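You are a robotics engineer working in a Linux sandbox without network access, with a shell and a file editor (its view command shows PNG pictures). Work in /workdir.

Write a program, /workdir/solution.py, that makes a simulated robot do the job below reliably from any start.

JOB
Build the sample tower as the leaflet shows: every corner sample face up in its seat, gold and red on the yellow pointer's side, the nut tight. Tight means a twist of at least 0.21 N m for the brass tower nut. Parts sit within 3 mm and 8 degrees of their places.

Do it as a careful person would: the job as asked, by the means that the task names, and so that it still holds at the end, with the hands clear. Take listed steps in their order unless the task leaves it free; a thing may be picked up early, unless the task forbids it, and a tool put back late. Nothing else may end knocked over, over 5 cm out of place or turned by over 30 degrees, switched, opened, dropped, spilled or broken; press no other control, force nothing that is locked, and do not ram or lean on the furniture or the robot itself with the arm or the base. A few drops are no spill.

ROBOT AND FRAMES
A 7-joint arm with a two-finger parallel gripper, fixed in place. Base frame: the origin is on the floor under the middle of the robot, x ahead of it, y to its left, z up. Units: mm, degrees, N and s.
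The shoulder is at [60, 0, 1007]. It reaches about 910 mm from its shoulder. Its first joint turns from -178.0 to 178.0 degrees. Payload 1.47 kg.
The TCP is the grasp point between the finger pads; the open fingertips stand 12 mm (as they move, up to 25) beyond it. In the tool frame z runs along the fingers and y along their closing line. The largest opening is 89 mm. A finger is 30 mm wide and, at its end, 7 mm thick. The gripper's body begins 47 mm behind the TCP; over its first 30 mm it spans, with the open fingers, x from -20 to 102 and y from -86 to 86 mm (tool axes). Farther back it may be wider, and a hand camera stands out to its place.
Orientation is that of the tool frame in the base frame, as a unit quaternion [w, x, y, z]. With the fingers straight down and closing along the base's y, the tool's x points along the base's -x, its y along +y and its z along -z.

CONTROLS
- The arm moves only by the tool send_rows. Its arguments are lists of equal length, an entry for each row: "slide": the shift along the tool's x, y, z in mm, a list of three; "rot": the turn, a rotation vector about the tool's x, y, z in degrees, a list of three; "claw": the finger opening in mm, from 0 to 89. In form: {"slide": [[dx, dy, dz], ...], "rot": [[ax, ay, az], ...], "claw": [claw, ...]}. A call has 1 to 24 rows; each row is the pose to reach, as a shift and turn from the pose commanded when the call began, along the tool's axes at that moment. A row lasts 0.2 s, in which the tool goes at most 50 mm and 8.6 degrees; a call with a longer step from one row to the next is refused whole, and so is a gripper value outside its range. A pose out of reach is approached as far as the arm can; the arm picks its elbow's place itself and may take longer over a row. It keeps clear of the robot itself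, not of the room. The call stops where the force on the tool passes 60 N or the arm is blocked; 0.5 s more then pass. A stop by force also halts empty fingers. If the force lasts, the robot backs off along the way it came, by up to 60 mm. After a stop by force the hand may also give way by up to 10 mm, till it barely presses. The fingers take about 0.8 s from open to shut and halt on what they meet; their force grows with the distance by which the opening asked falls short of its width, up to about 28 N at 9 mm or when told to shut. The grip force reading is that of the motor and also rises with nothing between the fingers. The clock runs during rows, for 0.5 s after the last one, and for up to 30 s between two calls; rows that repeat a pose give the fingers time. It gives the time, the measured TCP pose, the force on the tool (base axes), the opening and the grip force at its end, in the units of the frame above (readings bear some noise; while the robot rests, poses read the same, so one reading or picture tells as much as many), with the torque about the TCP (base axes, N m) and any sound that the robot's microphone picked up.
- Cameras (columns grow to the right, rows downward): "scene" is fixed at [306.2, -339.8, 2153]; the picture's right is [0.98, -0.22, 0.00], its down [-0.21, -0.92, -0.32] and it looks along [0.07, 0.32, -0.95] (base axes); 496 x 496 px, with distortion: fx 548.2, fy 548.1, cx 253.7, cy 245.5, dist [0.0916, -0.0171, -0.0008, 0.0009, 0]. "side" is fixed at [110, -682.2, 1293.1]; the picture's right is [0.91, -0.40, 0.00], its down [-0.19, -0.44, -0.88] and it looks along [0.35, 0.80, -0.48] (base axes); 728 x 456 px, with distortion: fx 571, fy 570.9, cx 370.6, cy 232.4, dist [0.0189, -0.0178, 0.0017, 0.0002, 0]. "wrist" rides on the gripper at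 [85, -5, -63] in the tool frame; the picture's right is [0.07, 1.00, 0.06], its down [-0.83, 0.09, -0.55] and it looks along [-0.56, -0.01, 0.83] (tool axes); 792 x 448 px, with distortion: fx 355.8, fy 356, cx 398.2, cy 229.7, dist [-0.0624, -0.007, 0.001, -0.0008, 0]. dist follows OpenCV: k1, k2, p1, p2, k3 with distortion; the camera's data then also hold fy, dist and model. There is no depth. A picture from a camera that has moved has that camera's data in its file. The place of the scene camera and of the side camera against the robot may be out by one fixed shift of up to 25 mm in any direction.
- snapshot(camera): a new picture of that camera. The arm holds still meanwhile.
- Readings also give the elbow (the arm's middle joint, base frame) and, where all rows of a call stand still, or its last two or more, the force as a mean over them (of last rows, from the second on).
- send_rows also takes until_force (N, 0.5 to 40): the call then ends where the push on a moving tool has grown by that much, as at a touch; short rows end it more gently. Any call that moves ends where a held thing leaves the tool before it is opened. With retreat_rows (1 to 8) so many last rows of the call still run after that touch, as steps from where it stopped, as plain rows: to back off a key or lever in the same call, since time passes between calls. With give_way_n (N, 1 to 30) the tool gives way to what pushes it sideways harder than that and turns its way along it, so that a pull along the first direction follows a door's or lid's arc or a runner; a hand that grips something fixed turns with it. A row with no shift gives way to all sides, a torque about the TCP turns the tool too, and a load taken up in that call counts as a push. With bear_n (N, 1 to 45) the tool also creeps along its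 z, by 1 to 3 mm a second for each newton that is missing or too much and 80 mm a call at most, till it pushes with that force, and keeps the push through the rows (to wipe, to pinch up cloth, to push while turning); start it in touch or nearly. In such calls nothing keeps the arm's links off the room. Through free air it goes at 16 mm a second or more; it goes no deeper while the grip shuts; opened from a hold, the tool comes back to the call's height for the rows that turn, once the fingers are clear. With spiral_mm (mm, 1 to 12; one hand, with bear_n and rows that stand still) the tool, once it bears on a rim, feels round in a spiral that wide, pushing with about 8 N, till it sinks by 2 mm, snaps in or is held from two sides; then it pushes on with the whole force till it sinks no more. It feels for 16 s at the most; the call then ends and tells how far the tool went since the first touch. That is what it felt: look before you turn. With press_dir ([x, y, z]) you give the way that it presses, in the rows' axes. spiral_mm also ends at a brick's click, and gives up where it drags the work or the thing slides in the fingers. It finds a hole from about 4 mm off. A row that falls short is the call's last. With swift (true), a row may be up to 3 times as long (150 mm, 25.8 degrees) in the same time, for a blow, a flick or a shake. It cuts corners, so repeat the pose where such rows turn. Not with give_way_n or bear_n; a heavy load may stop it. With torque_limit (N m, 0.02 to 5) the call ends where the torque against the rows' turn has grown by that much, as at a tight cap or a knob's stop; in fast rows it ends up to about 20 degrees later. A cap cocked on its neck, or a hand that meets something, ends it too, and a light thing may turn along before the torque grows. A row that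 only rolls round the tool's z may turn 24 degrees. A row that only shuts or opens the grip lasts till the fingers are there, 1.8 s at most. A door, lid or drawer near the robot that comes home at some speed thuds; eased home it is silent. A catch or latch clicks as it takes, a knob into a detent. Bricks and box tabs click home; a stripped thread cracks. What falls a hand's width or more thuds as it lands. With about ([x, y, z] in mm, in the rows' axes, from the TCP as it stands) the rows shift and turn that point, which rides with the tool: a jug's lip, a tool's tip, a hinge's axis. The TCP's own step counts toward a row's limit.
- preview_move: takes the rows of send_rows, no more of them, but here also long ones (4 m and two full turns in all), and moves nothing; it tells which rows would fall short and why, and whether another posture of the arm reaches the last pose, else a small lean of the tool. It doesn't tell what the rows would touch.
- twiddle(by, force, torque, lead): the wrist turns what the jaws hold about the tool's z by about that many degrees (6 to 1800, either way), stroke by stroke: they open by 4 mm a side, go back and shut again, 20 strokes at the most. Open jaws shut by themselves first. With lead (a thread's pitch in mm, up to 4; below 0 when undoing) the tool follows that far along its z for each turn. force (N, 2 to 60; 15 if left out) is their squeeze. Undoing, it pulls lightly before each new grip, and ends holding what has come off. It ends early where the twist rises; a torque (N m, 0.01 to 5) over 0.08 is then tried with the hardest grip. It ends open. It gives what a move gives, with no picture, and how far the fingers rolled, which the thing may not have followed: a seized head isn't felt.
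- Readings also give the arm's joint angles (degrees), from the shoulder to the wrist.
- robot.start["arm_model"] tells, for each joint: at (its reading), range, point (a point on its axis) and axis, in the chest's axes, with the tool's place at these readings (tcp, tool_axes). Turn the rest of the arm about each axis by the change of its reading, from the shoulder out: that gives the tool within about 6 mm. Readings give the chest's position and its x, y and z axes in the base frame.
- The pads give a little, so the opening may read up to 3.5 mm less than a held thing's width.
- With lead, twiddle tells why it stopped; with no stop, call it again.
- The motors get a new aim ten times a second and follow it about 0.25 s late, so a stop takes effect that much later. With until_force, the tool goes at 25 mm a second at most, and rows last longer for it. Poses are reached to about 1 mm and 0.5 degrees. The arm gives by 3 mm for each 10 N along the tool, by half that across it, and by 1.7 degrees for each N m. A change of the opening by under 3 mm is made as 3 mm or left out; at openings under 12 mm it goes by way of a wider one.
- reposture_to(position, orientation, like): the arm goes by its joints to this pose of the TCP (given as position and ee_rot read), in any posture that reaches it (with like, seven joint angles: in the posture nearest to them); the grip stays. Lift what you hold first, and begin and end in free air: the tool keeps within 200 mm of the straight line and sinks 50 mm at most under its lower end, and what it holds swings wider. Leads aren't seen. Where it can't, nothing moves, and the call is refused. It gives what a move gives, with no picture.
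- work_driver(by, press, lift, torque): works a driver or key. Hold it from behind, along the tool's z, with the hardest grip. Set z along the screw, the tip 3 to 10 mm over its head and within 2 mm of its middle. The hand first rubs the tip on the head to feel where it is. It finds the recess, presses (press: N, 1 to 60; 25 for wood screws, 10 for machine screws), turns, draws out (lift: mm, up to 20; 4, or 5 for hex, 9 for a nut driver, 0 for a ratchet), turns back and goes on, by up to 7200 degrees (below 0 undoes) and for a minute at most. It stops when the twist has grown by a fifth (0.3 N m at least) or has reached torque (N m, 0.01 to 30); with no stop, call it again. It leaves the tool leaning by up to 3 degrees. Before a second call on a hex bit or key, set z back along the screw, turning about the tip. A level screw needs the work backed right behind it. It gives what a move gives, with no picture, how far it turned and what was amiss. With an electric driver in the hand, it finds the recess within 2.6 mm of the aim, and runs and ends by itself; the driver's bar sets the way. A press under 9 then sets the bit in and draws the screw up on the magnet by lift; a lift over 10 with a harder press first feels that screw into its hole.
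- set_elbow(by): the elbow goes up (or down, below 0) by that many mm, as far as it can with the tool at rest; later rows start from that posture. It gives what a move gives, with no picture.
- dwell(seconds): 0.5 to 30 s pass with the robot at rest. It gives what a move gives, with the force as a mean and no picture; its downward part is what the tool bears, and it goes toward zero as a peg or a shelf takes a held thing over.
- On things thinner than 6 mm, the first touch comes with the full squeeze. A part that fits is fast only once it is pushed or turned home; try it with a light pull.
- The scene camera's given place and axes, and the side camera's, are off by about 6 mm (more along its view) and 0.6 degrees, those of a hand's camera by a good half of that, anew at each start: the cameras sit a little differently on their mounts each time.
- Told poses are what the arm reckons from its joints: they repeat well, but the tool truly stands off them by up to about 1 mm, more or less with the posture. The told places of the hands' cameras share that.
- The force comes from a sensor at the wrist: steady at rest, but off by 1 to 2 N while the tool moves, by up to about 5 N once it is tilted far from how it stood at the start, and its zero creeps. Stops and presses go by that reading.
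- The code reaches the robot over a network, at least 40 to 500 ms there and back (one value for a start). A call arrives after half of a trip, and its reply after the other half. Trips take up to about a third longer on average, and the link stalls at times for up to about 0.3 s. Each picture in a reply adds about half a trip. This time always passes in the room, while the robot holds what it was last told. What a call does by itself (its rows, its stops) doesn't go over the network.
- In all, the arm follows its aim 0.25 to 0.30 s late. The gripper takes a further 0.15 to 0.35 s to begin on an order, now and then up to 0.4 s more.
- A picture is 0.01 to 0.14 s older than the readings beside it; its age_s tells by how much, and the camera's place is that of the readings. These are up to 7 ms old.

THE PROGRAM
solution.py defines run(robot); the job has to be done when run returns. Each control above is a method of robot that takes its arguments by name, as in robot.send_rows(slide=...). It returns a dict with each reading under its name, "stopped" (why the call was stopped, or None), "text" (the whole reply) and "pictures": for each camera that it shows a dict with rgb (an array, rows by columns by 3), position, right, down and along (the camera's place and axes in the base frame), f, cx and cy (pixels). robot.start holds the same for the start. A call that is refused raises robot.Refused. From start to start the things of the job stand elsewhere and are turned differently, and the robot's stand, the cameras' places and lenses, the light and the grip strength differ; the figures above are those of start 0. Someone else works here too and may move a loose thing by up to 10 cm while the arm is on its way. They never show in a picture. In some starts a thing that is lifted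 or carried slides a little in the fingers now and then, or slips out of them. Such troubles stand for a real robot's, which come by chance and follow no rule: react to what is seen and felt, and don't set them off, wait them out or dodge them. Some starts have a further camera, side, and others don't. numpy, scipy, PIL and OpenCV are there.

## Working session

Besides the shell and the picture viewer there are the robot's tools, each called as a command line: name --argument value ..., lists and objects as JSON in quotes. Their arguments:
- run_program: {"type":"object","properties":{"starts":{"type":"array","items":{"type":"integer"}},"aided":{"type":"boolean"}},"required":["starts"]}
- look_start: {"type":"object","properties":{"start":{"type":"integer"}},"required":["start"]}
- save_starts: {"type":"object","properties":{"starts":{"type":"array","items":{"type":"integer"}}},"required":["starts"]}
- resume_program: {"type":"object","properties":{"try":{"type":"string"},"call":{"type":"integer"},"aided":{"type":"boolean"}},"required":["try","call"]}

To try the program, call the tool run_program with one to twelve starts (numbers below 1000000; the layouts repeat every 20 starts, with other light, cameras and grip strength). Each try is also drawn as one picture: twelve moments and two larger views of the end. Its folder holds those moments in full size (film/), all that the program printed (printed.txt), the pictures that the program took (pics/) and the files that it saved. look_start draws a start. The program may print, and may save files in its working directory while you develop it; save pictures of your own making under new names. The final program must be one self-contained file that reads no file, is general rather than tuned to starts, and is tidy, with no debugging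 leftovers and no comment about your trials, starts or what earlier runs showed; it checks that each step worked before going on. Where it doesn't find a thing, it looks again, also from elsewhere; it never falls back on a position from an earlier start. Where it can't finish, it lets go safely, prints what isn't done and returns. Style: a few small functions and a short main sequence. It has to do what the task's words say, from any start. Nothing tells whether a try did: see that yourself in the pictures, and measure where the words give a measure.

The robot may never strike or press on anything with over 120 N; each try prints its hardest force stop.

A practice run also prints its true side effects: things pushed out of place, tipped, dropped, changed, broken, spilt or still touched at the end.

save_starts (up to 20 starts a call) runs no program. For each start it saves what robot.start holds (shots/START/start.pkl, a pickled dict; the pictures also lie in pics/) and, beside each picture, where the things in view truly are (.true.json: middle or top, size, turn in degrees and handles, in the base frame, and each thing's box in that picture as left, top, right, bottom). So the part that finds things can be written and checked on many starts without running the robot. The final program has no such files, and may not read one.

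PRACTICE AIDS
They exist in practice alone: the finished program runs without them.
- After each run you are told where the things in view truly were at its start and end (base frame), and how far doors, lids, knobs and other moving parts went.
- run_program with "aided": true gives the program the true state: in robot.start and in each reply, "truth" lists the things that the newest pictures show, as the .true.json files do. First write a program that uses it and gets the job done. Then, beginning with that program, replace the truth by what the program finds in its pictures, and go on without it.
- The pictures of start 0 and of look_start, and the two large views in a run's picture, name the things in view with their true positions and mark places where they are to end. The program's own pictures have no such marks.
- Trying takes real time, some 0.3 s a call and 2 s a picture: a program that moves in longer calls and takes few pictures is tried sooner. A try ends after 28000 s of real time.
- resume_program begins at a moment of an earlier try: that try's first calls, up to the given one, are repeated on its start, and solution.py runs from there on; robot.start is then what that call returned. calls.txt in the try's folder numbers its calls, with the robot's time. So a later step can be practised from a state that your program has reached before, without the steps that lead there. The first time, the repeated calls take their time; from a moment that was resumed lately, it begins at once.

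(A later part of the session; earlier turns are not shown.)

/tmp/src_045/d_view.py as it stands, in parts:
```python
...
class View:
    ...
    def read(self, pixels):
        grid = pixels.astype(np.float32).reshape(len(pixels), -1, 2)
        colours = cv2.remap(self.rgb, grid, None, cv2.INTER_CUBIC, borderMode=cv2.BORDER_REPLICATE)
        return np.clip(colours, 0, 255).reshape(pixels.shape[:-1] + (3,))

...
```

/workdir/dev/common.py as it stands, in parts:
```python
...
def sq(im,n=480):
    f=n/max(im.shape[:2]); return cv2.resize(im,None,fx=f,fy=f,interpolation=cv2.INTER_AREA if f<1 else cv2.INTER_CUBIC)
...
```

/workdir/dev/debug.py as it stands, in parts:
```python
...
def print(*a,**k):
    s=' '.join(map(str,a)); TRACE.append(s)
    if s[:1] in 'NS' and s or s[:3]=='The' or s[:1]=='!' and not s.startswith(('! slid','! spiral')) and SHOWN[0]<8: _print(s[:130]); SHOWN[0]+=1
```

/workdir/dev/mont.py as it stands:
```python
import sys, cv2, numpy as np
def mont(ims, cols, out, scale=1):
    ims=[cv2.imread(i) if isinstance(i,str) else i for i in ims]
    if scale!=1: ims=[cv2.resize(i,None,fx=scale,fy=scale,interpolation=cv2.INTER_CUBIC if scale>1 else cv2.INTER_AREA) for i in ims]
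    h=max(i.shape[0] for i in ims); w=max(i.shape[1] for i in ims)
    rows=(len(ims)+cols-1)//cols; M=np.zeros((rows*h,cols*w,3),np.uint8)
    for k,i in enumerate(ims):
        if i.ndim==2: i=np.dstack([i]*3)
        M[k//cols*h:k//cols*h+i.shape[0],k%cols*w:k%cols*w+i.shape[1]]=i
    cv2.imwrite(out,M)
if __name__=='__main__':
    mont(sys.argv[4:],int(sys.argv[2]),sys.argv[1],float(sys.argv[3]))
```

View /workdir/v/b.png

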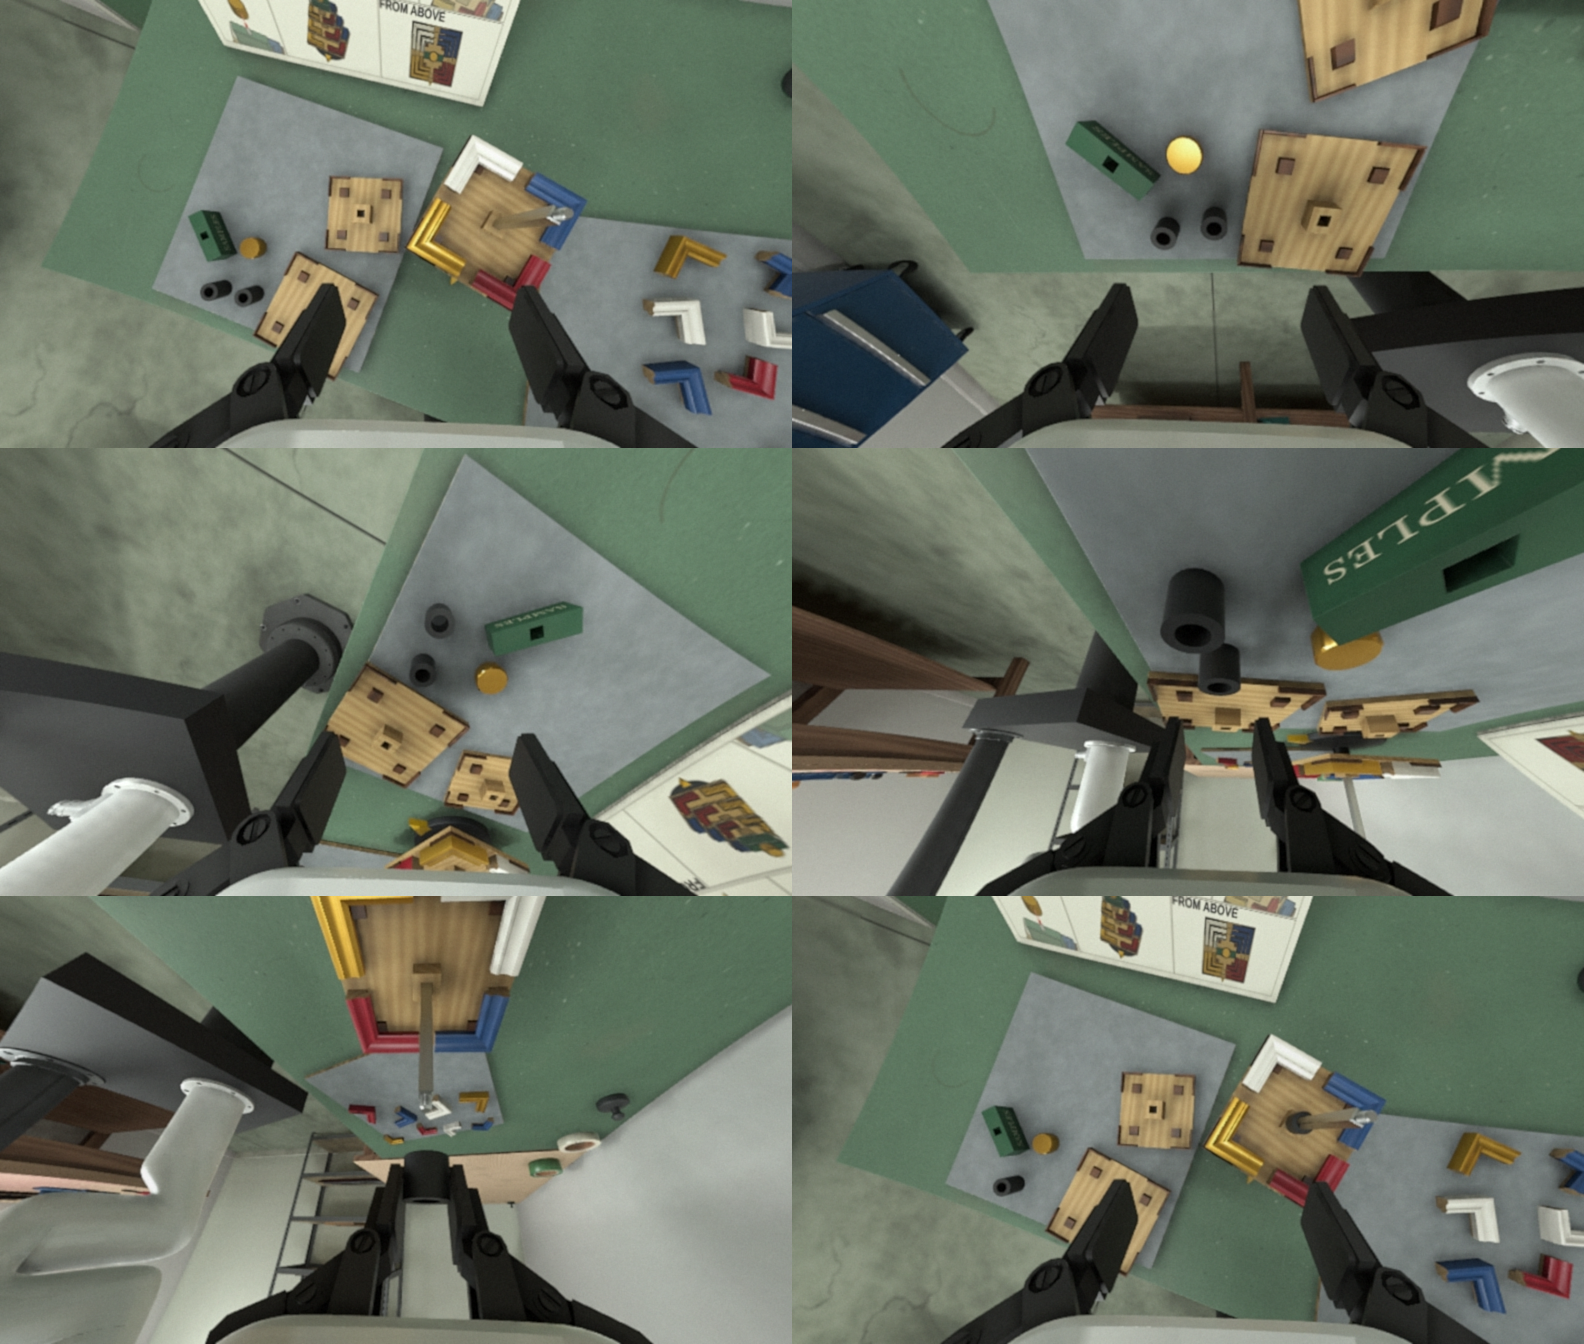

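```bash
cd /workdir && cat src/g_plan.py src/a_geom.py
```

```text
# ---------------------------------------------------------------- choosing grasps

# the hand's leans against a part on the tower; 35 lets the rod pass the gripper
LEANS = {"sleeve": [35], "tier": [35], "sample": [0], "header": [0, -20, 20], "nut": [0]}
REGRASP_LEANS = [quarter + lean for quarter in range(0, 360, 90) for lean in (0, 25, 40, 50, 65)]

# hold is the hand in the part's frame; way lists its shifts from there: one before the grip, the others after it
Grasp = collections.namedtuple("Grasp", "cost start hold width way goal", defaults=[None] * 5)


def hand_boxes(opening):
    """Fingers, body, cable box, camera and wrist."""
    return np.array(finger_boxes(opening) + [
        ((-22, -52, -77), (22, 52, -47)), ((-36, -52, -150), (36, 52, -77)), ((-56, -21, -128), (0, 21, -89)),
        ((0, -26, -125), (102, 26, -70)), ((0, -26, -125), (115, 26, -84)), ((-55, -55, -300), (55, 55, -150))])


def clearance(hand, boxes, points):
    """The least distance from the points to the boxes that ride on the hand; below zero inside."""
    local = apply(inv(hand), points)
    local = local[((local > boxes[:, 0].min(0) - 30) & (local < boxes[:, 1].max(0) + 30)).all(1), None]
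    out = np.maximum(boxes[:, 0] - local, local - boxes[:, 1])
    return (np.linalg.norm(out.clip(0), axis=-1) + out.max(-1).clip(None, 0)).min(initial=30.0)


def lowest(hand, boxes):
    return hand[2, 3] + (boxes * hand[2, :3]).min(1).sum(1).min()


def grips(kind):
    """Where a part can be held: (frame between the pads, its y along their closing line; width; cost)."""
    if kind.form == "sample":
        length, width, _ = np.array(SAMPLES[kind.size]) * kind.scale
        side, inner = (length - width) / 2, length / 2 - width - 18.5
        ways = [(shift(inner, side, 8.5), 0, width, 1.5), (shift(side, inner, 8.5), 90, width, 1.5),
                (shift(0, side, 8.5), 270, length, 0), (shift(side, 0, 8.5), 180, length, 0)]
    else:
        heights, width, step = {"tier": ([16], 2 * HUB, 90), "header": ([17], 20.7, 180),
                                "sleeve": ([12.5, 17], 24.6, 15), "nut": ([8], 29.6, 15)}[kind.form]
        ways = [(shift(z=height * kind.scale), angle, width * kind.scale, cost)
                for cost, height in enumerate(heights) for angle in range(0, 180, step)]
    if kind.form == "sleeve":
        ways.append((shift(z=kind.height / 2) @ turn(Y * -90), 90, kind.height, 0))
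    if kind.form == "header":
        ways.append((shift(z=kind.height / 2), 90, 68 * kind.scale, 2))
    flips = {0: 0, 180: 1.2 * (kind.form == "sample")}    # a sample shows best with its free leg toward the camera
    return [(frame @ turn(Z * (angle + flip)), width, cost + flips[flip])
            for frame, angle, width, cost in ways for flip in flips]


def deepest(aims, floors, width):
    """The shift from the pads' aim to the TCP that takes a part deepest, the fingertips above the floors."""
    def depth(aside):
        return min([9] + [(aim[2, 3] - floor - 16 * abs(aim[2, 0]) - aside * aim[2, 0]) / -aim[2, 2]
                          for aim, floor in zip(aims, floors)])

    aside = max((0, 3, -3, 6, -6, 8, -8), key=lambda aside: depth(aside) - 0.055 * aside ** 2)
    return shift(-aside, 0, depth(aside) - fingertip(width)), depth(aside)


class Planner:
    """Rates poses of the hand among obstacles; the lower the cost the better."""

    def __init__(self, bench, without=None):
        self.arm, self.obstacles, self.clutter = bench.arm, bench.obstacles(without), bench.clutter
        self.level, self.roofs, self.known = bench.table.level, bench.tower[2:3], {}

    def room(self, hand, opening):
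        boxes = hand_boxes(opening)
        return clearance(hand, boxes, self.obstacles[self.obstacles[:, 2] > lowest(hand, boxes) - 0.8])

    def cost(self, hand, opening):
        key = (hand.round(2) + 0.0).tobytes(), opening
            self.known[key] = self.rate(hand, opening)

    def rate(self, hand, opening):
        joints = self.arm.posture(hand)
        if joints is None or abs(joints[6]) > 170 or abs(joints[4]) > 110 or joints[5] < 10 or joints[3] < 35:
            return np.inf
        over_rod = self.arm.forearm_room(joints, self.obstacles)
        return (np.interp(self.room(hand, opening), (-20, -2, 0, 2, 6, 15), (200, 30, 5, 1.5, 0.2, 0))
                + np.interp(clearance(hand, hand_boxes(opening), self.clutter), (-50, 0, 15, 30), (40, 4, 0.5, 0))
                + 30 * ramp(over_rod, 108, 70) ** 2 + 2 * ramp(abs(joints[6]), 110, 170) ** 2
                + 2 * ramp(joints[5], 20, 10) + ramp(joints[3], 135, 170) + ramp(joints[3], 50, 35))

    def finger_floor(self, kind, pose):
        """How low the fingertips may go beside a part."""
        bottom = apply(pose, kind.blob.corners)[:, 2].min()
        if kind.form == "tier":
            return pose[2, 3] + PLATE * kind.scale + 1.8
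        return bottom + (FENCE_TOP * kind.scale + 1 if kind.form == "sample" and bottom > self.level + 25 else 2.5)

    def outward(self, part):
        """The level shift that brings a part out from under the tower's lowest tier, or None."""
        for roof in self.roofs:
            away, box = unit((part.middle - roof.middle) * (1, 1, 0)), roof.kind.box - [Z * 30, Z * 10]
            for distance in range(0, 100, 10):
                if clearance(roof.pose, box, part.points + distance * away) > 8:
                    return distance * away if distance else None
        return None

    def takes(self, part, goal, leans):
        """The ways to pick a part up, with these leans of the hand, that can leave it in the goal's attitude."""
        kind, slant, found = part.kind, 0.1 + np.radians(apart(part.pose, levelled(part).pose)[1]), []
        outward = self.outward(part)
        floors = {max(self.finger_floor(kind, part.pose), least) for least in (0, self.level)}
        hover = 7 * (kind.form in ("nut", "header"))    # these are too low to be set right down when turned
        goal_floor = self.finger_floor(kind, goal) - hover
        for twin, (frame, width, cost), lean, floor in itertools.product(kind.twins, grips(kind), leans, floors):
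            start, aim = part.pose @ twin, frame @ turn(Y * lean) @ FINGERS_DOWN
            aims = start @ aim, goal @ aim
            if all(at[2, 2] < -0.5 and at[2, 0] > -0.69 and abs(at[2, 1]) < slant for at in aims):
                back, depth = deepest(aims, (floor, goal_floor), width)
                if depth > -2 and clearance(aim @ back, hand_boxes(width + 2), kind.blob.points) > 0:
                    slope = aims[0][:3, 2] / aims[0][2, 2]
                    way = [38 * Z] * 2 if outward is None else [38 * slope, 11 * slope, 11 * slope + outward]
                    cost += 8 * ramp(depth, 2, -2) + 0.3 * (lean != leans[0])
                    cost += self.passage(aims[0] @ back, width + 6, way)
                    found.append(Grasp(cost, start, aim @ back, width, way))
        return sorted((take for take in found if take.cost < 40), key=lambda take: take.cost)

    def passage(self, hand, opening, way):
        return max(self.cost(shift(*step) @ hand, opening) for step in [0 * Z] + way)

    def best(self, takes, goals, drop):
        """The best of these ways to bring a part down on one of the goals from so far above it."""
        best = Grasp(np.inf)
        for take, goal in itertools.product(takes, goals):
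            if take.cost < best.cost:
                roll = self.arm.polar(goal @ take.hold)[3] - self.arm.polar(take.start @ take.hold)[3]
                cost = take.cost + self.passage(goal @ take.hold, take.width + 4, [drop * Z]) + 0.002 * abs(roll)
                best = take._replace(cost=cost, goal=goal) if cost < best.cost else best
        return best


"""Builds the sample tower: three rounds of sleeve, tier and four corner samples, then header and nut.

Units are mm, degrees and N. A pose is a 4x4 matrix in the robot's base frame.
"""
import collections
import contextlib
import itertools

import cv2
import numpy as np
from scipy import ndimage, optimize
from scipy.spatial import cKDTree

X, Y, Z = np.eye(3)
FINGERS_DOWN = np.diag([1.0, -1.0, -1.0, 1.0])


class Trouble(Exception):
    """A step did not work out."""


# ---------------------------------------------------------------- poses

def wrap(angle, period=360.0):
    return (angle + period / 2) % period - period / 2


def unit(v):
    return v / np.maximum(np.linalg.norm(v, axis=-1, keepdims=True), 1e-9)


def shift(x=0.0, y=0.0, z=0.0):
    pose = np.eye(4)
    pose[:3, 3] = x, y, z
    return pose


def turn(rotvec):
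    pose = np.eye(4)
    pose[:3, :3] = cv2.Rodrigues(np.radians(np.asarray(rotvec, float)))[0]
    return pose


def rotvec(pose):
    return np.degrees(cv2.Rodrigues(np.ascontiguousarray(pose[:3, :3]))[0].ravel())


def nudge(six):
    """A pose from a shift and a rotation vector."""
    return shift(*six[:3]) @ turn(six[3:6])


def raised(pose, by):
    return shift(z=by) @ pose


def inv(pose):
    return np.linalg.inv(pose)


def apply(pose, points):
    return np.asarray(points, float) @ pose[:3, :3].T + pose[:3, 3]


def bearing(v):
    return np.degrees(np.arctan2(v[1], v[0]))


def swing(a, b):
    """The shortest turn that takes direction a to direction b, as a rotation vector."""
    axis = np.cross(a, b)
    return unit(axis) * np.degrees(np.arctan2(np.linalg.norm(axis), np.dot(a, b)))


def tilt(pose):
    return np.degrees(np.arccos(np.clip(pose[2, 2], -1, 1)))


def apart(a, b):
    """Distance and angle between two poses."""
    return np.linalg.norm(a[:3, 3] - b[:3, 3]), np.linalg.norm(rotvec(inv(a) @ b))


def hand_at(point, heading, lean=0.0):
    """Tool pose, fingers down, its camera on the heading's side; a positive lean lowers the camera."""
    return shift(*point) @ turn(Z * heading) @ turn(Y * lean) @ FINGERS_DOWN
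```

```bash
cd /workdir && cp solution.py /tmp/solution_045.py && cat > solution.py <<'E'
def run(robot):
    s = robot.start
    print(s["text"][:900])
    r = robot.snapshot(camera="scene")
    for t in r.get("truth", []):
        if isinstance(t, dict) and ("large" in t["name"] or "foot" in t["name"] or "sleeve" in t["name"] or "tier" in t["name"]):
            print(t["name"], t.get("centre"), t.get("yaw"), t.get("tilt"))
    if not isinstance(r.get("truth"), list): print(str(r.get("truth"))[:3000])
E
cat dev/resume.py | head -30
```

```text
# usage: resume.py RUN view_idx n_parts [lostx losty] -> dev/extra.py (bench state before logged view idx)
exec(open('/workdir/dev/t14.py').read().split("\nif __name__")[0])
import base64,zlib
run,k,n=sys.argv[1],int(sys.argv[2]),int(sys.argv[3]); L,kit=load(run)
ki=max(i for i in range(k+1) if L[i][0]=='inspect'); b=bench_at(run,(ki,),0); b.tower=[[th for g,v,th in L[:k] if g=='tower'][-1][0]]; tower_at(b,run,k)
sv=[(v,th) for g,v,th in L if g=='survey']; tops=b.tops([v for v,_ in sv]); foot=max((t.foot_guess(kit['foot']) for t in tops),key=lambda g:g.score)
clutter=b.table.clutter(tops,sv[0][1]+[foot]); m=b.table.mats; b.table.learn_mats([sv[0][1]],foot); b.table.mats=m
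need=[k.name for k in b.needed]; loose=[t for t in b.loose if t.kind.name in need and not(len(sys.argv)>4 and t.kind.name==need[0])]
S=dict(table=b.table.__dict__,err=sv[0][0].mount_error,scale=kit['foot'].scale,clutter=clutter,tower=[(t.kind.name,t.pose) for t in b.tower],loose=[(t.kind.name,t.pose) for t in loose],
       lost=[np.array([*map(float,sys.argv[4:6]),b.table.level])] if len(sys.argv)>4 else [])
print(len(b.tower),need[:2],len(loose))
open('dev/extra.py','w').write(f'''
import base64,zlib
def _run(robot):
    S=pickle.loads(zlib.decompress(base64.b64decode({base64.b64encode(zlib.compress(pickle.dumps(S)))!r})))
    b=STATE['bench']=Bench(robot); b.table=Table.__new__(Table); b.table.__dict__.update(S['table']); b.arm.mount_error[:]=S['err']; b.scale=S['scale']; b.kit=make_kit(b.scale)
    b.clutter=S['clutter']; b.tower=[Thing(b.kit[n],P) for n,P in S['tower']]; b.loose=[Thing(b.kit[n],P,.8) for n,P in S['loose']]; b.lost_at=S['lost']
    b.stand_back(); b.measure_tower()
    try:
        for _ in range({n}): add(b,b.needed[0])
    except Trouble as t: print('Stopped',t)
    b.stand_back(); print('The end',len(b.tower),b.tight)
''')
```

resume_program --try "045_start910" --call 229 --aided true

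```text
start 910: the program ran to its end; ended at 485 s after 1 calls; force stops 0; side effects: tower sleeve2 is still touched; picture: runs/046_start910/film.png
truly, at the start (base frame, mm): tower foot middle [519.0, 73.0, 843.0], turned -114.0 degrees; black sleeve middle [448.0, 493.0, 766.0], turned -131.0 degrees; large tier middle [665.0, 379.0, 766.0], turned 85.0 degrees; large gold corner sample middle [437.0, -100.0, 763.0], turned -46.0 degrees; large red corner sample middle [350.0, -68.0, 763.0], turned 60.0 degrees; large blue corner sample middle [507.0, -114.0, 763.0], turned -39.0 degrees; large white corner sample middle [587.0, -112.0, 763.0], turned -35.0 degrees; black sleeve middle [457.0, 431.0, 766.0], turned -19.0 degrees; medium tier middle [436.0, 282.0, 766.0], turned 159.0 degrees; medium gold corner sample middle [566.0, -228.0, 762.0], turned 159.0 degrees; medium red corner sample middle [326.0, -172.0, 762.0], turned 147.0 degrees; medium blue corner sample middle [397.0, -219.0, 762.0], turned 104.0 degrees; medium white corner sample middle [486.0, -213.0, 762.0], turned 100.0 degrees; black sleeve middle [454.0, 380.0, 766.0], turned -100.0 degrees; small tier middle [588.0, 227.0, 766.0], turned 3.0 degrees; small gold corner sample middle [318.0, -319.0, 762.0], turned -2.0 degrees
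truly, at the end (base frame, mm): tower foot middle [576.0, 57.0, 843.0], turned -115.0 degrees; black sleeve middle [589.0, 51.0, 774.0], turned 175.0 degrees; large tier middle [590.0, 51.0, 798.0], turned 65.0 degrees; large gold corner sample middle [568.0, 110.0, 801.0], turned -114.0 degrees; large red corner sample middle [530.0, 29.0, 801.0], turned -25.0 degrees; large blue corner sample middle [612.0, -9.0, 801.0], turned 66.0 degrees; large white corner sample middle [650.0, 73.0, 801.0], turned 155.0 degrees; black sleeve middle [457.0, 431.0, 766.0], turned -19.0 degrees; medium tier middle [436.0, 282.0, 766.0], turned 159.0 degrees; medium gold corner sample middle [566.0, -228.0, 762.0], turned 159.0 degrees; medium red corner sample middle [326.0, -172.0, 762.0], turned 147.0 degrees; medium blue corner sample middle [397.0, -219.0, 762.0], turned 104.0 degrees; medium white corner sample middle [486.0, -213.0, 762.0], turned 100.0 degrees; black sleeve middle [590.0, 52.0, 833.0], turned -109.0 degrees; small tier middle [588.0, 227.0, 766.0], turned 3.0 degrees; small gold corner sample middle [318.0, -319.0, 762.0], turned -2.0 degrees
t: 485.0
position: [592.5, 56.8, 855.2]
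ee_rot: [0.161, 0.807, 0.511, -0.248]
ft_force: [0.0, -1.1, -0.7]
torque: [-0.01, 0.02, -0.03]
gripper_width: 25.2
grasp_force: 27.9
joint angles: [11.1, 37.5, 7.8, 84.6, -29.3, 84.6, -36.5]
elbow: [274.1, 49.0, 1207.8]
joints allow a turn about the tool's z of: [260.0, -150.0]
chest position: [-0.2, -0.1, 1007.1]
chest axes: [[1.0, 0.0, 0.0], [0.0, 1.0, 0.0], [0.0, 0.0, 1.0]]
stopped in row 4: the force on the tool changed by as much as was asked; the commanded pose now lies on the row's line, as far along as the tool got
tower foot [576.0, 57.0, 843.0] -115.0 0
black sleeve [589.0, 51.0, 774.0] 175.0 0
large tier [590.0, 51.0, 798.0] 65.0 0
large gold corner sample [568.0, 110.0, 801.0] -114.0 0
large red corner sample [530.0, 29.0, 801.0] -25.0 0
large blue corner sample [612.0, -9.0, 801.0] 66.0 0
large white corner sample [650.0, 73.0, 801.0] 155.0 0
black sleeve [457.0, 431.0, 766.0] -19.0 0
medium tier [436.0, 282.0, 766.0] 159.0 0
black sleeve [590.0, 52.0, 833.0] -109.0 0
small tier [588.0, 227.0, 766.0] 3.0 0
```

resume_program --try "045_start910" --call 230 --aided true

```text
start 910: the program ran to its end; ended at 501 s after 1 calls; force stops 0; side effects: tower sleeve2 is still touched; picture: runs/047_start910/film.png
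truly, at the start (base frame, mm): tower foot middle [519.0, 73.0, 843.0], turned -114.0 degrees; black sleeve middle [448.0, 493.0, 766.0], turned -131.0 degrees; large tier middle [665.0, 379.0, 766.0], turned 85.0 degrees; large gold corner sample middle [437.0, -100.0, 763.0], turned -46.0 degrees; large red corner sample middle [350.0, -68.0, 763.0], turned 60.0 degrees; large blue corner sample middle [507.0, -114.0, 763.0], turned -39.0 degrees; large white corner sample middle [587.0, -112.0, 763.0], turned -35.0 degrees; black sleeve middle [457.0, 431.0, 766.0], turned -19.0 degrees; medium tier middle [436.0, 282.0, 766.0], turned 159.0 degrees; medium gold corner sample middle [566.0, -228.0, 762.0], turned 159.0 degrees; medium red corner sample middle [326.0, -172.0, 762.0], turned 147.0 degrees; medium blue corner sample middle [397.0, -219.0, 762.0], turned 104.0 degrees; medium white corner sample middle [486.0, -213.0, 762.0], turned 100.0 degrees; black sleeve middle [454.0, 380.0, 766.0], turned -100.0 degrees; small tier middle [588.0, 227.0, 766.0], turned 3.0 degrees; small gold corner sample middle [318.0, -319.0, 762.0], turned -2.0 degrees
truly, at the end (base frame, mm): tower foot middle [573.0, 50.0, 843.0], turned -115.0 degrees; large tier middle [586.0, 43.0, 798.0], turned 65.0 degrees; large gold corner sample middle [565.0, 103.0, 801.0], turned -115.0 degrees; large red corner sample middle [527.0, 21.0, 800.0], turned -25.0 degrees; large blue corner sample middle [608.0, -16.0, 801.0], turned 65.0 degrees; large white corner sample middle [646.0, 65.0, 801.0], turned 155.0 degrees; black sleeve middle [457.0, 431.0, 766.0], turned -19.0 degrees; medium tier middle [436.0, 282.0, 766.0], turned 159.0 degrees; medium gold corner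 sample middle [566.0, -228.0, 762.0], turned 159.0 degrees; medium red corner sample middle [326.0, -172.0, 762.0], turned 147.0 degrees; medium blue corner sample middle [397.0, -219.0, 762.0], turned 104.0 degrees; medium white corner sample middle [486.0, -213.0, 762.0], turned 100.0 degrees; black sleeve middle [586.0, 43.0, 821.0], turned -111.0 degrees; small tier middle [588.0, 227.0, 766.0], turned 3.0 degrees; small gold corner sample middle [318.0, -319.0, 762.0], turned -2.0 degrees; small red corner sample middle [431.0, -299.0, 762.0], turned -7.0 degrees
t: 500.4
position: [587.9, 47.3, 843.6]
ee_rot: [0.159, 0.813, 0.502, -0.247]
ft_force: [-0.8, 2.3, 9.6]
mean force: [-0.48, -1.18, 6.75]
torque: [0.03, 0.12, -0.04]
gripper_width: 25.2
grasp_force: 27.4
joint angles: [10.3, 37.1, 7.3, 87.1, -29.0, 82.3, -35.5]
elbow: [274.0, 46.0, 1209.1]
joints allow a turn about the tool's z of: [260.0, -150.0]
the tool went since the first touch: [-4.8, -9.5, 0.0]
chest position: [-0.4, -0.1, 1007.1]
chest axes: [[1.0, 0.0, 0.0002], [0.0, 1.0, 0.0], [-0.0002, 0.0, 1.0]]
tower foot [573.0, 50.0, 843.0] -115.0 0
large tier [586.0, 43.0, 798.0] 65.0 0
large gold corner sample [565.0, 103.0, 801.0] -115.0 0
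large red corner sample [527.0, 21.0, 800.0] -25.0 0
large blue corner sample [608.0, -16.0, 801.0] 65.0 0
large white corner sample [646.0, 65.0, 801.0] 155.0 0
black sleeve [457.0, 431.0, 766.0] -19.0 0
medium tier [436.0, 282.0, 766.0] 159.0 0
black sleeve [586.0, 43.0, 821.0] -111.0 0
small tier [588.0, 227.0, 766.0] 3.0 0
```

```bash
cd /workdir; grep -h -B3 -A3 "spiral" runs/04[0-4]_*/trace.txt | cut -c1-220 | head -120; grep -c spiral runs/0[34]*_*/trace.txt | grep -v ":0"
```

```text
  rod [-0.2 -0.5  0.1] 0.71 #86 @258
  lower False [-0.  -0.3 -0.3 -0.1  0.1  0.3] [0.3 0.  0.5] @259
  lower True [  0.1   0.4 122.9   0.2   0.1   0.3] [-0.7  0.   2.1] @260
! spiral None [  0.2  -0.2 -80.1] [ 0.  -0.3  0.3] @261
  lower True [ 0.1 -0.2  1.5  0.   0.  -0.2] [-0.3  0.4  0.8] @262
  tower [-1.4 -1.2  0.1  0.   0.  -0. ] 0.80 0.87 #88 @270
  CHECK [-0.1  0.4 -0.1 -0.4 -0.1  0. ] 0.97 0.50 #89 @270
--
  rod [-0.6 -0.6 -0.2] 0.79 #23 @68
  lower False [-0.4  0.5 -0.4  0.2 -0.2  0.2] [-0.1  0.2 -0.9] @69
  lower True [ -0.7   0.5 126.3   0.2  -0.2  -0. ] [-0.2  1.5 -1.2] @70
! spiral None [  0.    0.1 -79.2] [ 0.   0.6 -0.4] @71
  lower True [-0.7  0.5  0.9 -0.1  0.2 -0.4] [-0.2  2.1 -0.1] @72
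  tower [-0.1  0.3  0.1  0.   0.  -0.2] 0.70 0.78 #25 @80
  CHECK [-0.9 -0.2  1.7  0.4  0.  -0. ] 0.84 0.50 #26 @80
--
  inhand [ 0.3 -1.1 -0.1  0.2  0.1 -0.1] 0.82 24.40 #30 @94
  lower False [-0.  -0.2 -0.1 -0.3 -0.2  0.1] [-0.2  0.2 -1.5] @95
  lower True [  0.6   0.4 136.3  -0.2  -0.2   0.2] [-2.2  0.1 -1.8] @96
! spiral None [  0.2   0.  -79.3] [-3.   0.3 -1.1] @97
  lower True [ 0.1  0.5  0.5  0.2 -0.1 -0.2] [-1.7  0.8 -0.4] @98
  inhand [ 0.5 -1.   0.3  0.3 -0.  -0.3] 0.83 24.40 #31 @99
  on rod 0.78 #32 @99
--
  rod [-0.3 -0.2  0.5] 0.78 #80 @226
  lower False [ 0.7  0.2  0.3  0.1 -0.2 -0.1] [ 0.1  0.6 -0.8] @227
  lower True [  1.3   0.7 115.7  -0.   -0.2   0. ] [ 0.2  0.4 -0.3] @228
! spiral None [ -2.    2.6 -80.4] [ 0.1  0.6 -0.5] @229
  lower True [-1.3  0.6 -0.1 -0.2  0.1  0.2] [-0.9  2.8  0.6] @230
  tower [-0.2  0.2  0.4  0.   0.   0.1] 0.76 0.87 #82 @237
  CHECK [-0.2 -0.2 -0.1 -0.1 -0.  -0. ] 0.90 0.50 #83 @237
--
  rod [-0.3 -0.1  0.2] 0.76 #88 @243
  lower False [ 0.7 -0.6 -0.3 -0.   0.   0.1] [ 0.5  0.1 -0.3] @244
  lower True [  0.7   0.3 113.7  -0.    0.    0.1] [ 0.2 -0.1  0.1] @245
! spiral None [ -0.1  -0.7 -80.1] [ 0.4 -0.1 -0.1] @246
  lower True [-0.2 -0.2  0.5  0.  -0.   0.1] [ 0.5 -0.3  0.9] @247
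  tower [ 0.1  0.  -0.   0.   0.  -0.2] 0.89 0.86 #90 @255
  CHECK [ 0.1 -0.2  0.7  0.4 -0.3 -0. ] 0.93 0.50 #91 @255
--
  rod [ 0.2 -0.4 -0.1] 0.88 #92 @258
  lower False [ 0.8  0.3  0.2  0.4 -0.3 -0.4] [-0.7 -0.1  0.5] @259
  lower True [  0.9   0.1 119.5   0.3  -0.2  -0.4] [-1.5 -0.5  2.4] @260
! spiral None [ -2.1   0.3 -81.5] [ 0.3 -0.1 -0.9] @261
  lower False [-0.  -0.2 -0.4  0.1 -0.  -0.1] [-1.8 -0.6  3.3] @262
  tower [-0.   0.   0.2  0.   0.  -0. ] 0.77 0.88 #94 @271
  CHECK [-0.2  0.2 -0.9  0.  -0.4 -0. ] 0.97 0.50 #95 @271
--
  rod [0.2 0.1 0.2] 0.83 #157 @434
  lower False [ 0.5  0.2  0.2  0.4  0.2 -0. ] [-0.4  0.   0.2] @435
  lower True [-0.3  0.  72.1  0.4  0.3 -0.1] [-0.7 -0.3  0.3] @436
! spiral stopped in row 2: it sank and bears again, or [ -0.1  -0.7 -72. ] [-0.1  0.3  0.8] @437
  lower True [ 0.3 -0.7  0.1 -0.1  0.1 -0.3] [-0.4  0.1  0.8] @438
  tower [ 0.1  0.  -0.   0.   0.  -0.1] 0.86 0.81 #159 @446
  CHECK [ 0.4  0.4 -0.1 -0.7 -0.1  0.1] 0.93 0.50 #160 @446
--
  rod [-0.  -0.4 -0.1] 0.78 #23 @72
  lower False [ 0.1 -0.5 -0.4 -0.  -0.3 -0. ] [0.6 0.6 0. ] @73
  lower True [ -0.9   0.7 129.6   0.1  -0.2  -0.1] [ 1.3  1.7 -0.5] @74
! spiral None [  0.    0.1 -79.7] [0.6 0.8 0. ] @75
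  lower True [-0.7  0.6  0.1  0.2  0.2  0.2] [0.4 3.3 0.9] @76
  tower [ 0.2  0.3 -0.2  0.   0.  -0.1] 0.76 0.70 #25 @84
  CHECK [ 0.1 -0.   0.7 -0.   0.   0. ] 0.83 0.50 #26 @84
--
  inhand [-0.1 -0.6  0.1  0.2 -0.1 -0.1] 0.88 24.40 #30 @98
  lower False [ 0.4  0.4  0.3  0.3 -0.2 -0.2] [ 0.5  0.7 -1.6] @99
  lower True [-0.1 -0.4 26.9 -0.2  0.1 -0. ] [-0.8  1.7 -1. ] @100
! spiral stopped in row 2: it sank and bears again, or [ -1.3  -1.  -26.3] [-0.8  0.6  0.5] @101
  lower True [-0.5  0.8  0.7 -0.   0.   0.1] [ 0.1  0.6 -0.1] @102
  inhand [ 0.1 -0.4  0.2  0.1 -0.2 -0.2] 0.87 24.00 #31 @103
  on rod 0.89 #32 @103
--
  inhand [ 0.3 -0.4  0.   0.3 -0.  -0.3] 0.87 24.00 #111 @319
  lower False [-0.2  0.2 -0.5 -0.1  0.   0. ] [ 0.1  0.1 -1.3] @320
  lower True [ 0.1  0.  91.6 -0.1  0.   0. ] [ 0.   0.2 -1.2] @321
! spiral None [ -0.4  -0.3 -79.9] [-0.1  0.5 -1.1] @322
  lower True [ 0.2  0.5  0.3 -0.1  0.   0.2] [-0.3  0.  -0.3] @323
  inhand [ 0.2 -1.   0.3  0.4 -0.2 -0.3] 0.88 24.00 #112 @324
  on rod 0.85 #113 @324
--
  rod [-0.   0.1 -0.1] 0.82 #22 @64
  lower False [-0.1  0.2 -0.9 -0.2 -0.1  0.3] [0.  0.4 0. ] @65
  lower True [  0.1   0.4 169.8  -0.1   0.    0.3] [-0.1  0.6  0.2] @66
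! spiral None [ -0.3   0.8 -80.2] [-0.1  0.3  0.2] @67
  lower True [-0.1  0.4  1.   0.4  0.1 -0.2] [0.7 1.4 0.4] @68
  tower [-0.2  0.5 -0.1  0.   0.  -0. ] 0.89 0.88 #24 @76
  CHECK [ 0.4 -0.3  0.1  0.2  0.2  0. ] 0.89 0.50 #25 @76
--
  rod [0.7 0.7 0.5] 0.90 #137 @373
  lower False [ 1.3  0.  -0.1 -0.  -0.1  0.3] [ 1.   0.7 -0.6] @374
  lower True [ 0.5  0.1 70.3 -0.  -0.1  0.3] [ 1.5  0.3 -0.8] @375
! spiral stopped in row 2: it sank and bears again, or [  0.2  -0.2 -70.1] [2.1 0.3 0.1] @376
  lower False [ 0.6  0.2  0.1  0.2  0.2 -0. ] [ 1.6 -0.5  2.6] @377
  tower [-0.5  1.  -0.6  0.   0.  -0.5] 0.81 0.84 #139 @385
  CHECK [-0.8 -0.6 -0.7 -0.6 -0.3 -0.1] 0.96 0.50 #140 @385
--
  rod [-0.1  0.1 -0. ] 0.86 #152 @424
  lower False [-0.3  0.3 -0.4  0.2  0.1  0.3] [-0.8  0.2  0.2] @425
  lower True [ 0.3  0.3 67.9  0.3  0.3  0.3] [-1.1 -0.6  0.2] @426
! spiral stopped in row 2: it sank and bears again, or [ -0.9  -0.3 -68.5] [-0.6  0.2  0.5] @427
  lower False [ 0.4 -0.  -0.7  0.   0.   0.4] [-2.1 -0.9  2.8] @428
  tower [ 0.1  0.1  0.2  0.   0.  -0. ] 0.83 0.85 #154 @436
  CHECK [ 0.   0.1 -0.5  0.  -0.1  0. ] 0.95 0.50 #155 @436
--
  inhand [-0.1 -0.4  0.1  0.1 -0.  -0.2] 0.85 25.20 #87 @238
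  lower False [ 0.8 -0.7 -0.5 -0.2 -0.1 -0.2] [-0.4 -0.5 -0.9] @239
  lower True [ 0.4  0.2 95.5  0.1 -0.2 -0.1] [-0.4  0.2 -0.9] @240
! spiral None [ -0.4   0.  -80.2] [-0.5  0.2 -1.2] @241
  lower True [-0.1  0.2  1.1 -0.   0.3 -0.2] [-0.5  0.1  0.4] @242
  inhand [ 0.2 -0.5  0.2 -0.1 -0.1 -0. ] 0.86 25.20 #88 @243
  on rod 0.88 #89 @243
--
  rod [ 0.1  0.4 -0.1] 0.79 #23 @60
  lower False [-0.5  0.1 -0.1  0.3  0.1 -0.2] [-0.5  0.3  0.1] @61
  lower True [ -0.5   0.3 162.5   0.    0.3  -0.2] [-0.2 -0.2  0.4] @62
! spiral None [  0.1   0.1 -79.9] [-0.4  0.4  0.2] @63
  lower True [-0.3  0.   1.1  0.2  0.1  0.2] [-0.2  0.3  0.8] @64
  tower [-0.  -0.1  0.1  0.   0.   0.1] 0.78 0.68 #25 @73
  CHECK [-0.4  0.2  1.6 -0.  -0.  -0. ] 0.84 0.50 #26 @73
--
runs/036_start302/trace.txt:2
runs/036_start303/trace.txt:1
runs/036_start304/trace.txt:2
runs/036_start306/trace.txt:2
runs/036_start307/trace.txt:1
runs/036_start309/trace.txt:3
runs/036_start310/trace.txt:1
runs/036_start311/trace.txt:1
runs/036_start315/trace.txt:3
runs/036_start317/trace.txt:1
runs/039_start400/trace.txt:2
runs/039_start402/trace.txt:2
runs/039_start403/trace.txt:1
runs/039_start408/trace.txt:2
runs/039_start413/trace.txt:2
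runs/039_start414/trace.txt:2
runs/039_start418/trace.txt:2
runs/040_start502/trace.txt:1
runs/040_start503/trace.txt:3
runs/040_start507/trace.txt:1
runs/040_start510/trace.txt:2
runs/040_start511/trace.txt:3
runs/040_start512/trace.txt:1
runs/040_start515/trace.txt:1
runs/040_start516/trace.txt:1
runs/040_start519/trace.txt:1
runs/041_start600/trace.txt:2
runs/041_start608/trace.txt:2
runs/041_start613/trace.txt:1
runs/041_start616/trace.txt:2
runs/041_start617/trace.txt:2
runs/043_start702/trace.txt:1
runs/043_start703/trace.txt:2
runs/043_start706/trace.txt:1
runs/043_start707/trace.txt:2
runs/043_start710/trace.txt:2
runs/043_start711/trace.txt:1
runs/043_start712/trace.txt:1
runs/043_start714/trace.txt:1
runs/043_start715/trace.txt:4
runs/043_start718/trace.txt:1
runs/044_start800/trace.txt:1
runs/044_start801/trace.txt:2
runs/044_start803/trace.txt:1
runs/044_start804/trace.txt:1
runs/044_start805/trace.txt:2
runs/044_start808/trace.txt:2
runs/044_start813/trace.txt:2
runs/044_start815/trace.txt:5
```

resume_program --try "045_start910" --call 254 --aided true

```text
start 910: the program ran to its end; ended at 547 s after 1 calls; force stops 0; side effects: tower tier1 is still touched; picture: runs/048_start910/film.png
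truly, at the start (base frame, mm): tower foot middle [519.0, 73.0, 843.0], turned -114.0 degrees; black sleeve middle [448.0, 493.0, 766.0], turned -131.0 degrees; large tier middle [665.0, 379.0, 766.0], turned 85.0 degrees; large gold corner sample middle [437.0, -100.0, 763.0], turned -46.0 degrees; large red corner sample middle [350.0, -68.0, 763.0], turned 60.0 degrees; large blue corner sample middle [507.0, -114.0, 763.0], turned -39.0 degrees; large white corner sample middle [587.0, -112.0, 763.0], turned -35.0 degrees; black sleeve middle [457.0, 431.0, 766.0], turned -19.0 degrees; medium tier middle [436.0, 282.0, 766.0], turned 159.0 degrees; medium gold corner sample middle [566.0, -228.0, 762.0], turned 159.0 degrees; medium red corner sample middle [326.0, -172.0, 762.0], turned 147.0 degrees; medium blue corner sample middle [397.0, -219.0, 762.0], turned 104.0 degrees; medium white corner sample middle [486.0, -213.0, 762.0], turned 100.0 degrees; black sleeve middle [454.0, 380.0, 766.0], turned -100.0 degrees; small tier middle [588.0, 227.0, 766.0], turned 3.0 degrees; small gold corner sample middle [318.0, -319.0, 762.0], turned -2.0 degrees
truly, at the end (base frame, mm): tower foot middle [573.0, 50.0, 843.0], turned -115.0 degrees; large tier middle [586.0, 43.0, 798.0], turned 65.0 degrees; large gold corner sample middle [565.0, 103.0, 801.0], turned -115.0 degrees; large red corner sample middle [527.0, 21.0, 801.0], turned -25.0 degrees; large blue corner sample middle [608.0, -16.0, 801.0], turned 65.0 degrees; large white corner sample middle [647.0, 65.0, 801.0], turned 155.0 degrees; black sleeve middle [457.0, 431.0, 766.0], turned -19.0 degrees; medium tier middle [586.0, 43.0, 956.0], turned 155.0 degrees; medium gold corner sample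 middle [566.0, -228.0, 762.0], turned 159.0 degrees; medium red corner sample middle [326.0, -172.0, 762.0], turned 147.0 degrees; medium blue corner sample middle [397.0, -219.0, 762.0], turned 104.0 degrees; medium white corner sample middle [486.0, -213.0, 762.0], turned 100.0 degrees; black sleeve middle [587.0, 43.0, 821.0], turned -110.0 degrees; small tier middle [588.0, 227.0, 766.0], turned 3.0 degrees; small gold corner sample middle [318.0, -319.0, 762.0], turned -2.0 degrees; small red corner sample middle [431.0, -299.0, 762.0], turned -7.0 degrees
t: 546.8
position: [589.2, 49.3, 983.5]
ee_rot: [0.163, 0.805, 0.511, -0.254]
ft_force: [-0.2, 0.0, -0.7]
torque: [0.02, -0.04, -0.01]
gripper_width: 25.6
grasp_force: 27.9
joint angles: [5.7, 31.9, 17.0, 73.9, -32.7, 102.0, -41.8]
elbow: [255.1, 35.0, 1228.8]
joints allow a turn about the tool's z of: [230.0, -140.0]
chest position: [-0.2, -0.1, 1007.1]
chest axes: [[1.0, 0.0, 0.0], [0.0, 1.0, 0.0], [0.0, 0.0, 1.0]]
tower foot [573.0, 50.0, 843.0] -115.0 0
large tier [586.0, 43.0, 798.0] 65.0 0
large gold corner sample [565.0, 103.0, 801.0] -115.0 0
large red corner sample [527.0, 21.0, 801.0] -25.0 0
large blue corner sample [608.0, -16.0, 801.0] 65.0 0
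large white corner sample [647.0, 65.0, 801.0] 155.0 0
black sleeve [457.0, 431.0, 766.0] -19.0 0
medium tier [586.0, 43.0, 956.0] 155.0 0
black sleeve [587.0, 43.0, 821.0] -110.0 0
small tier [588.0, 227.0, 766.0] 3.0 0
```

resume_program --try "045_start910" --call 255 --aided true

```text
start 910: the program ran to its end; ended at 552 s after 1 calls; force stops 0; side effects: tower tier1 is still touched; picture: runs/049_start910/film.png
truly, at the start (base frame, mm): tower foot middle [519.0, 73.0, 843.0], turned -114.0 degrees; black sleeve middle [448.0, 493.0, 766.0], turned -131.0 degrees; large tier middle [665.0, 379.0, 766.0], turned 85.0 degrees; large gold corner sample middle [437.0, -100.0, 763.0], turned -46.0 degrees; large red corner sample middle [350.0, -68.0, 763.0], turned 60.0 degrees; large blue corner sample middle [507.0, -114.0, 763.0], turned -39.0 degrees; large white corner sample middle [587.0, -112.0, 763.0], turned -35.0 degrees; black sleeve middle [457.0, 431.0, 766.0], turned -19.0 degrees; medium tier middle [436.0, 282.0, 766.0], turned 159.0 degrees; medium gold corner sample middle [566.0, -228.0, 762.0], turned 159.0 degrees; medium red corner sample middle [326.0, -172.0, 762.0], turned 147.0 degrees; medium blue corner sample middle [397.0, -219.0, 762.0], turned 104.0 degrees; medium white corner sample middle [486.0, -213.0, 762.0], turned 100.0 degrees; black sleeve middle [454.0, 380.0, 766.0], turned -100.0 degrees; small tier middle [588.0, 227.0, 766.0], turned 3.0 degrees; small gold corner sample middle [318.0, -319.0, 762.0], turned -2.0 degrees
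truly, at the end (base frame, mm): tower foot middle [573.0, 50.0, 843.0], turned -115.0 degrees; large tier middle [586.0, 43.0, 798.0], turned 65.0 degrees; large gold corner sample middle [565.0, 103.0, 801.0], turned -115.0 degrees; large red corner sample middle [527.0, 21.0, 801.0], turned -25.0 degrees; large blue corner sample middle [608.0, -16.0, 801.0], turned 65.0 degrees; large white corner sample middle [647.0, 65.0, 801.0], turned 155.0 degrees; black sleeve middle [457.0, 431.0, 766.0], turned -19.0 degrees; medium tier middle [586.0, 43.0, 845.0], turned 155.0 degrees; medium gold corner sample middle [566.0, -228.0, 762.0], turned 159.0 degrees; medium red corner sample middle [326.0, -172.0, 762.0], turned 147.0 degrees; medium blue corner sample middle [397.0, -219.0, 762.0], turned 104.0 degrees; medium white corner sample middle [486.0, -213.0, 762.0], turned 100.0 degrees; black sleeve middle [587.0, 43.0, 821.0], turned -110.0 degrees; small tier middle [588.0, 227.0, 766.0], turned 3.0 degrees; small gold corner sample middle [318.0, -319.0, 762.0], turned -2.0 degrees; small red corner sample middle [431.0, -299.0, 762.0], turned -7.0 degrees
t: 552.0
position: [589.0, 49.4, 872.0]
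ee_rot: [0.16, 0.805, 0.512, -0.255]
ft_force: [-1.1, 0.1, 4.7]
torque: [-0.04, 0.05, 0.0]
gripper_width: 25.6
grasp_force: 27.9
joint angles: [4.7, 36.8, 16.1, 84.2, -33.3, 88.4, -35.6]
elbow: [274.1, 32.0, 1211.8]
joints allow a turn about the tool's z of: [260.0, -150.0]
chest position: [-0.3, -0.1, 1007.1]
chest axes: [[1.0, 0.0, 0.0001], [0.0, 1.0, 0.0], [-0.0001, 0.0, 1.0]]
tower foot [573.0, 50.0, 843.0] -115.0 0
large tier [586.0, 43.0, 798.0] 65.0 0
large gold corner sample [565.0, 103.0, 801.0] -115.0 0
large red corner sample [527.0, 21.0, 801.0] -25.0 0
large blue corner sample [608.0, -16.0, 801.0] 65.0 0
large white corner sample [647.0, 65.0, 801.0] 155.0 0
black sleeve [457.0, 431.0, 766.0] -19.0 0
medium tier [586.0, 43.0, 845.0] 155.0 0
black sleeve [587.0, 43.0, 821.0] -110.0 0
small tier [588.0, 227.0, 766.0] 3.0 0
```

```bash
cd /workdir && cat > solution.py <<'E'
def run(robot):
    robot.snapshot(camera="wrist")
E
wc -l runs/045_start910/calls.txt; ls runs/049_start910/pics
```

```text
590 runs/045_start910/calls.txt
298_scene.json
298_scene.png
```

resume_program --try "045_start910" --call 255

```text
start 910: the program ran to its end; ended at 552 s after 1 calls; force stops 0; side effects: tower tier1 is still touched; picture: runs/050_start910/film.png
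truly, at the start (base frame, mm): tower foot middle [519.0, 73.0, 843.0], turned -114.0 degrees; black sleeve middle [448.0, 493.0, 766.0], turned -131.0 degrees; large tier middle [665.0, 379.0, 766.0], turned 85.0 degrees; large gold corner sample middle [437.0, -100.0, 763.0], turned -46.0 degrees; large red corner sample middle [350.0, -68.0, 763.0], turned 60.0 degrees; large blue corner sample middle [507.0, -114.0, 763.0], turned -39.0 degrees; large white corner sample middle [587.0, -112.0, 763.0], turned -35.0 degrees; black sleeve middle [457.0, 431.0, 766.0], turned -19.0 degrees; medium tier middle [436.0, 282.0, 766.0], turned 159.0 degrees; medium gold corner sample middle [566.0, -228.0, 762.0], turned 159.0 degrees; medium red corner sample middle [326.0, -172.0, 762.0], turned 147.0 degrees; medium blue corner sample middle [397.0, -219.0, 762.0], turned 104.0 degrees; medium white corner sample middle [486.0, -213.0, 762.0], turned 100.0 degrees; black sleeve middle [454.0, 380.0, 766.0], turned -100.0 degrees; small tier middle [588.0, 227.0, 766.0], turned 3.0 degrees; small gold corner sample middle [318.0, -319.0, 762.0], turned -2.0 degrees
truly, at the end (base frame, mm): tower foot middle [573.0, 50.0, 843.0], turned -115.0 degrees; large tier middle [586.0, 43.0, 798.0], turned 65.0 degrees; large gold corner sample middle [565.0, 103.0, 801.0], turned -115.0 degrees; large red corner sample middle [527.0, 21.0, 801.0], turned -25.0 degrees; large blue corner sample middle [608.0, -16.0, 801.0], turned 65.0 degrees; large white corner sample middle [647.0, 65.0, 801.0], turned 155.0 degrees; black sleeve middle [457.0, 431.0, 766.0], turned -19.0 degrees; medium tier middle [586.0, 43.0, 845.0], turned 155.0 degrees; medium gold corner sample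 middle [566.0, -228.0, 762.0], turned 159.0 degrees; medium red corner sample middle [326.0, -172.0, 762.0], turned 147.0 degrees; medium blue corner sample middle [397.0, -219.0, 762.0], turned 104.0 degrees; medium white corner sample middle [486.0, -213.0, 762.0], turned 100.0 degrees; black sleeve middle [587.0, 43.0, 821.0], turned -110.0 degrees; small tier middle [588.0, 227.0, 766.0], turned 3.0 degrees; small gold corner sample middle [318.0, -319.0, 762.0], turned -2.0 degrees; small red corner sample middle [431.0, -299.0, 762.0], turned -7.0 degrees
```

```bash
cd /workdir && ls runs/050_start910/pics && python3 - <<'E'
exec(open('dev/common.py').read())
a=cv2.imread('runs/045_start910/pics/294_wrist.png'); b=cv2.imread(glob.glob('runs/050_start910/pics/*wrist.png')[0])
c=cv2.imread('runs/045_start910/pics/291_wrist.png'); d=cv2.imread('runs/045_start910/pics/263_wrist.png')
mont([sq(a[:260,150:750],900),sq(b[:260,150:750],900),sq(c[:170,290:560],900),sq(d[:170,290:560],900)],2,'v/b.png')
E
```

```text
298_wrist.json
298_wrist.png
```

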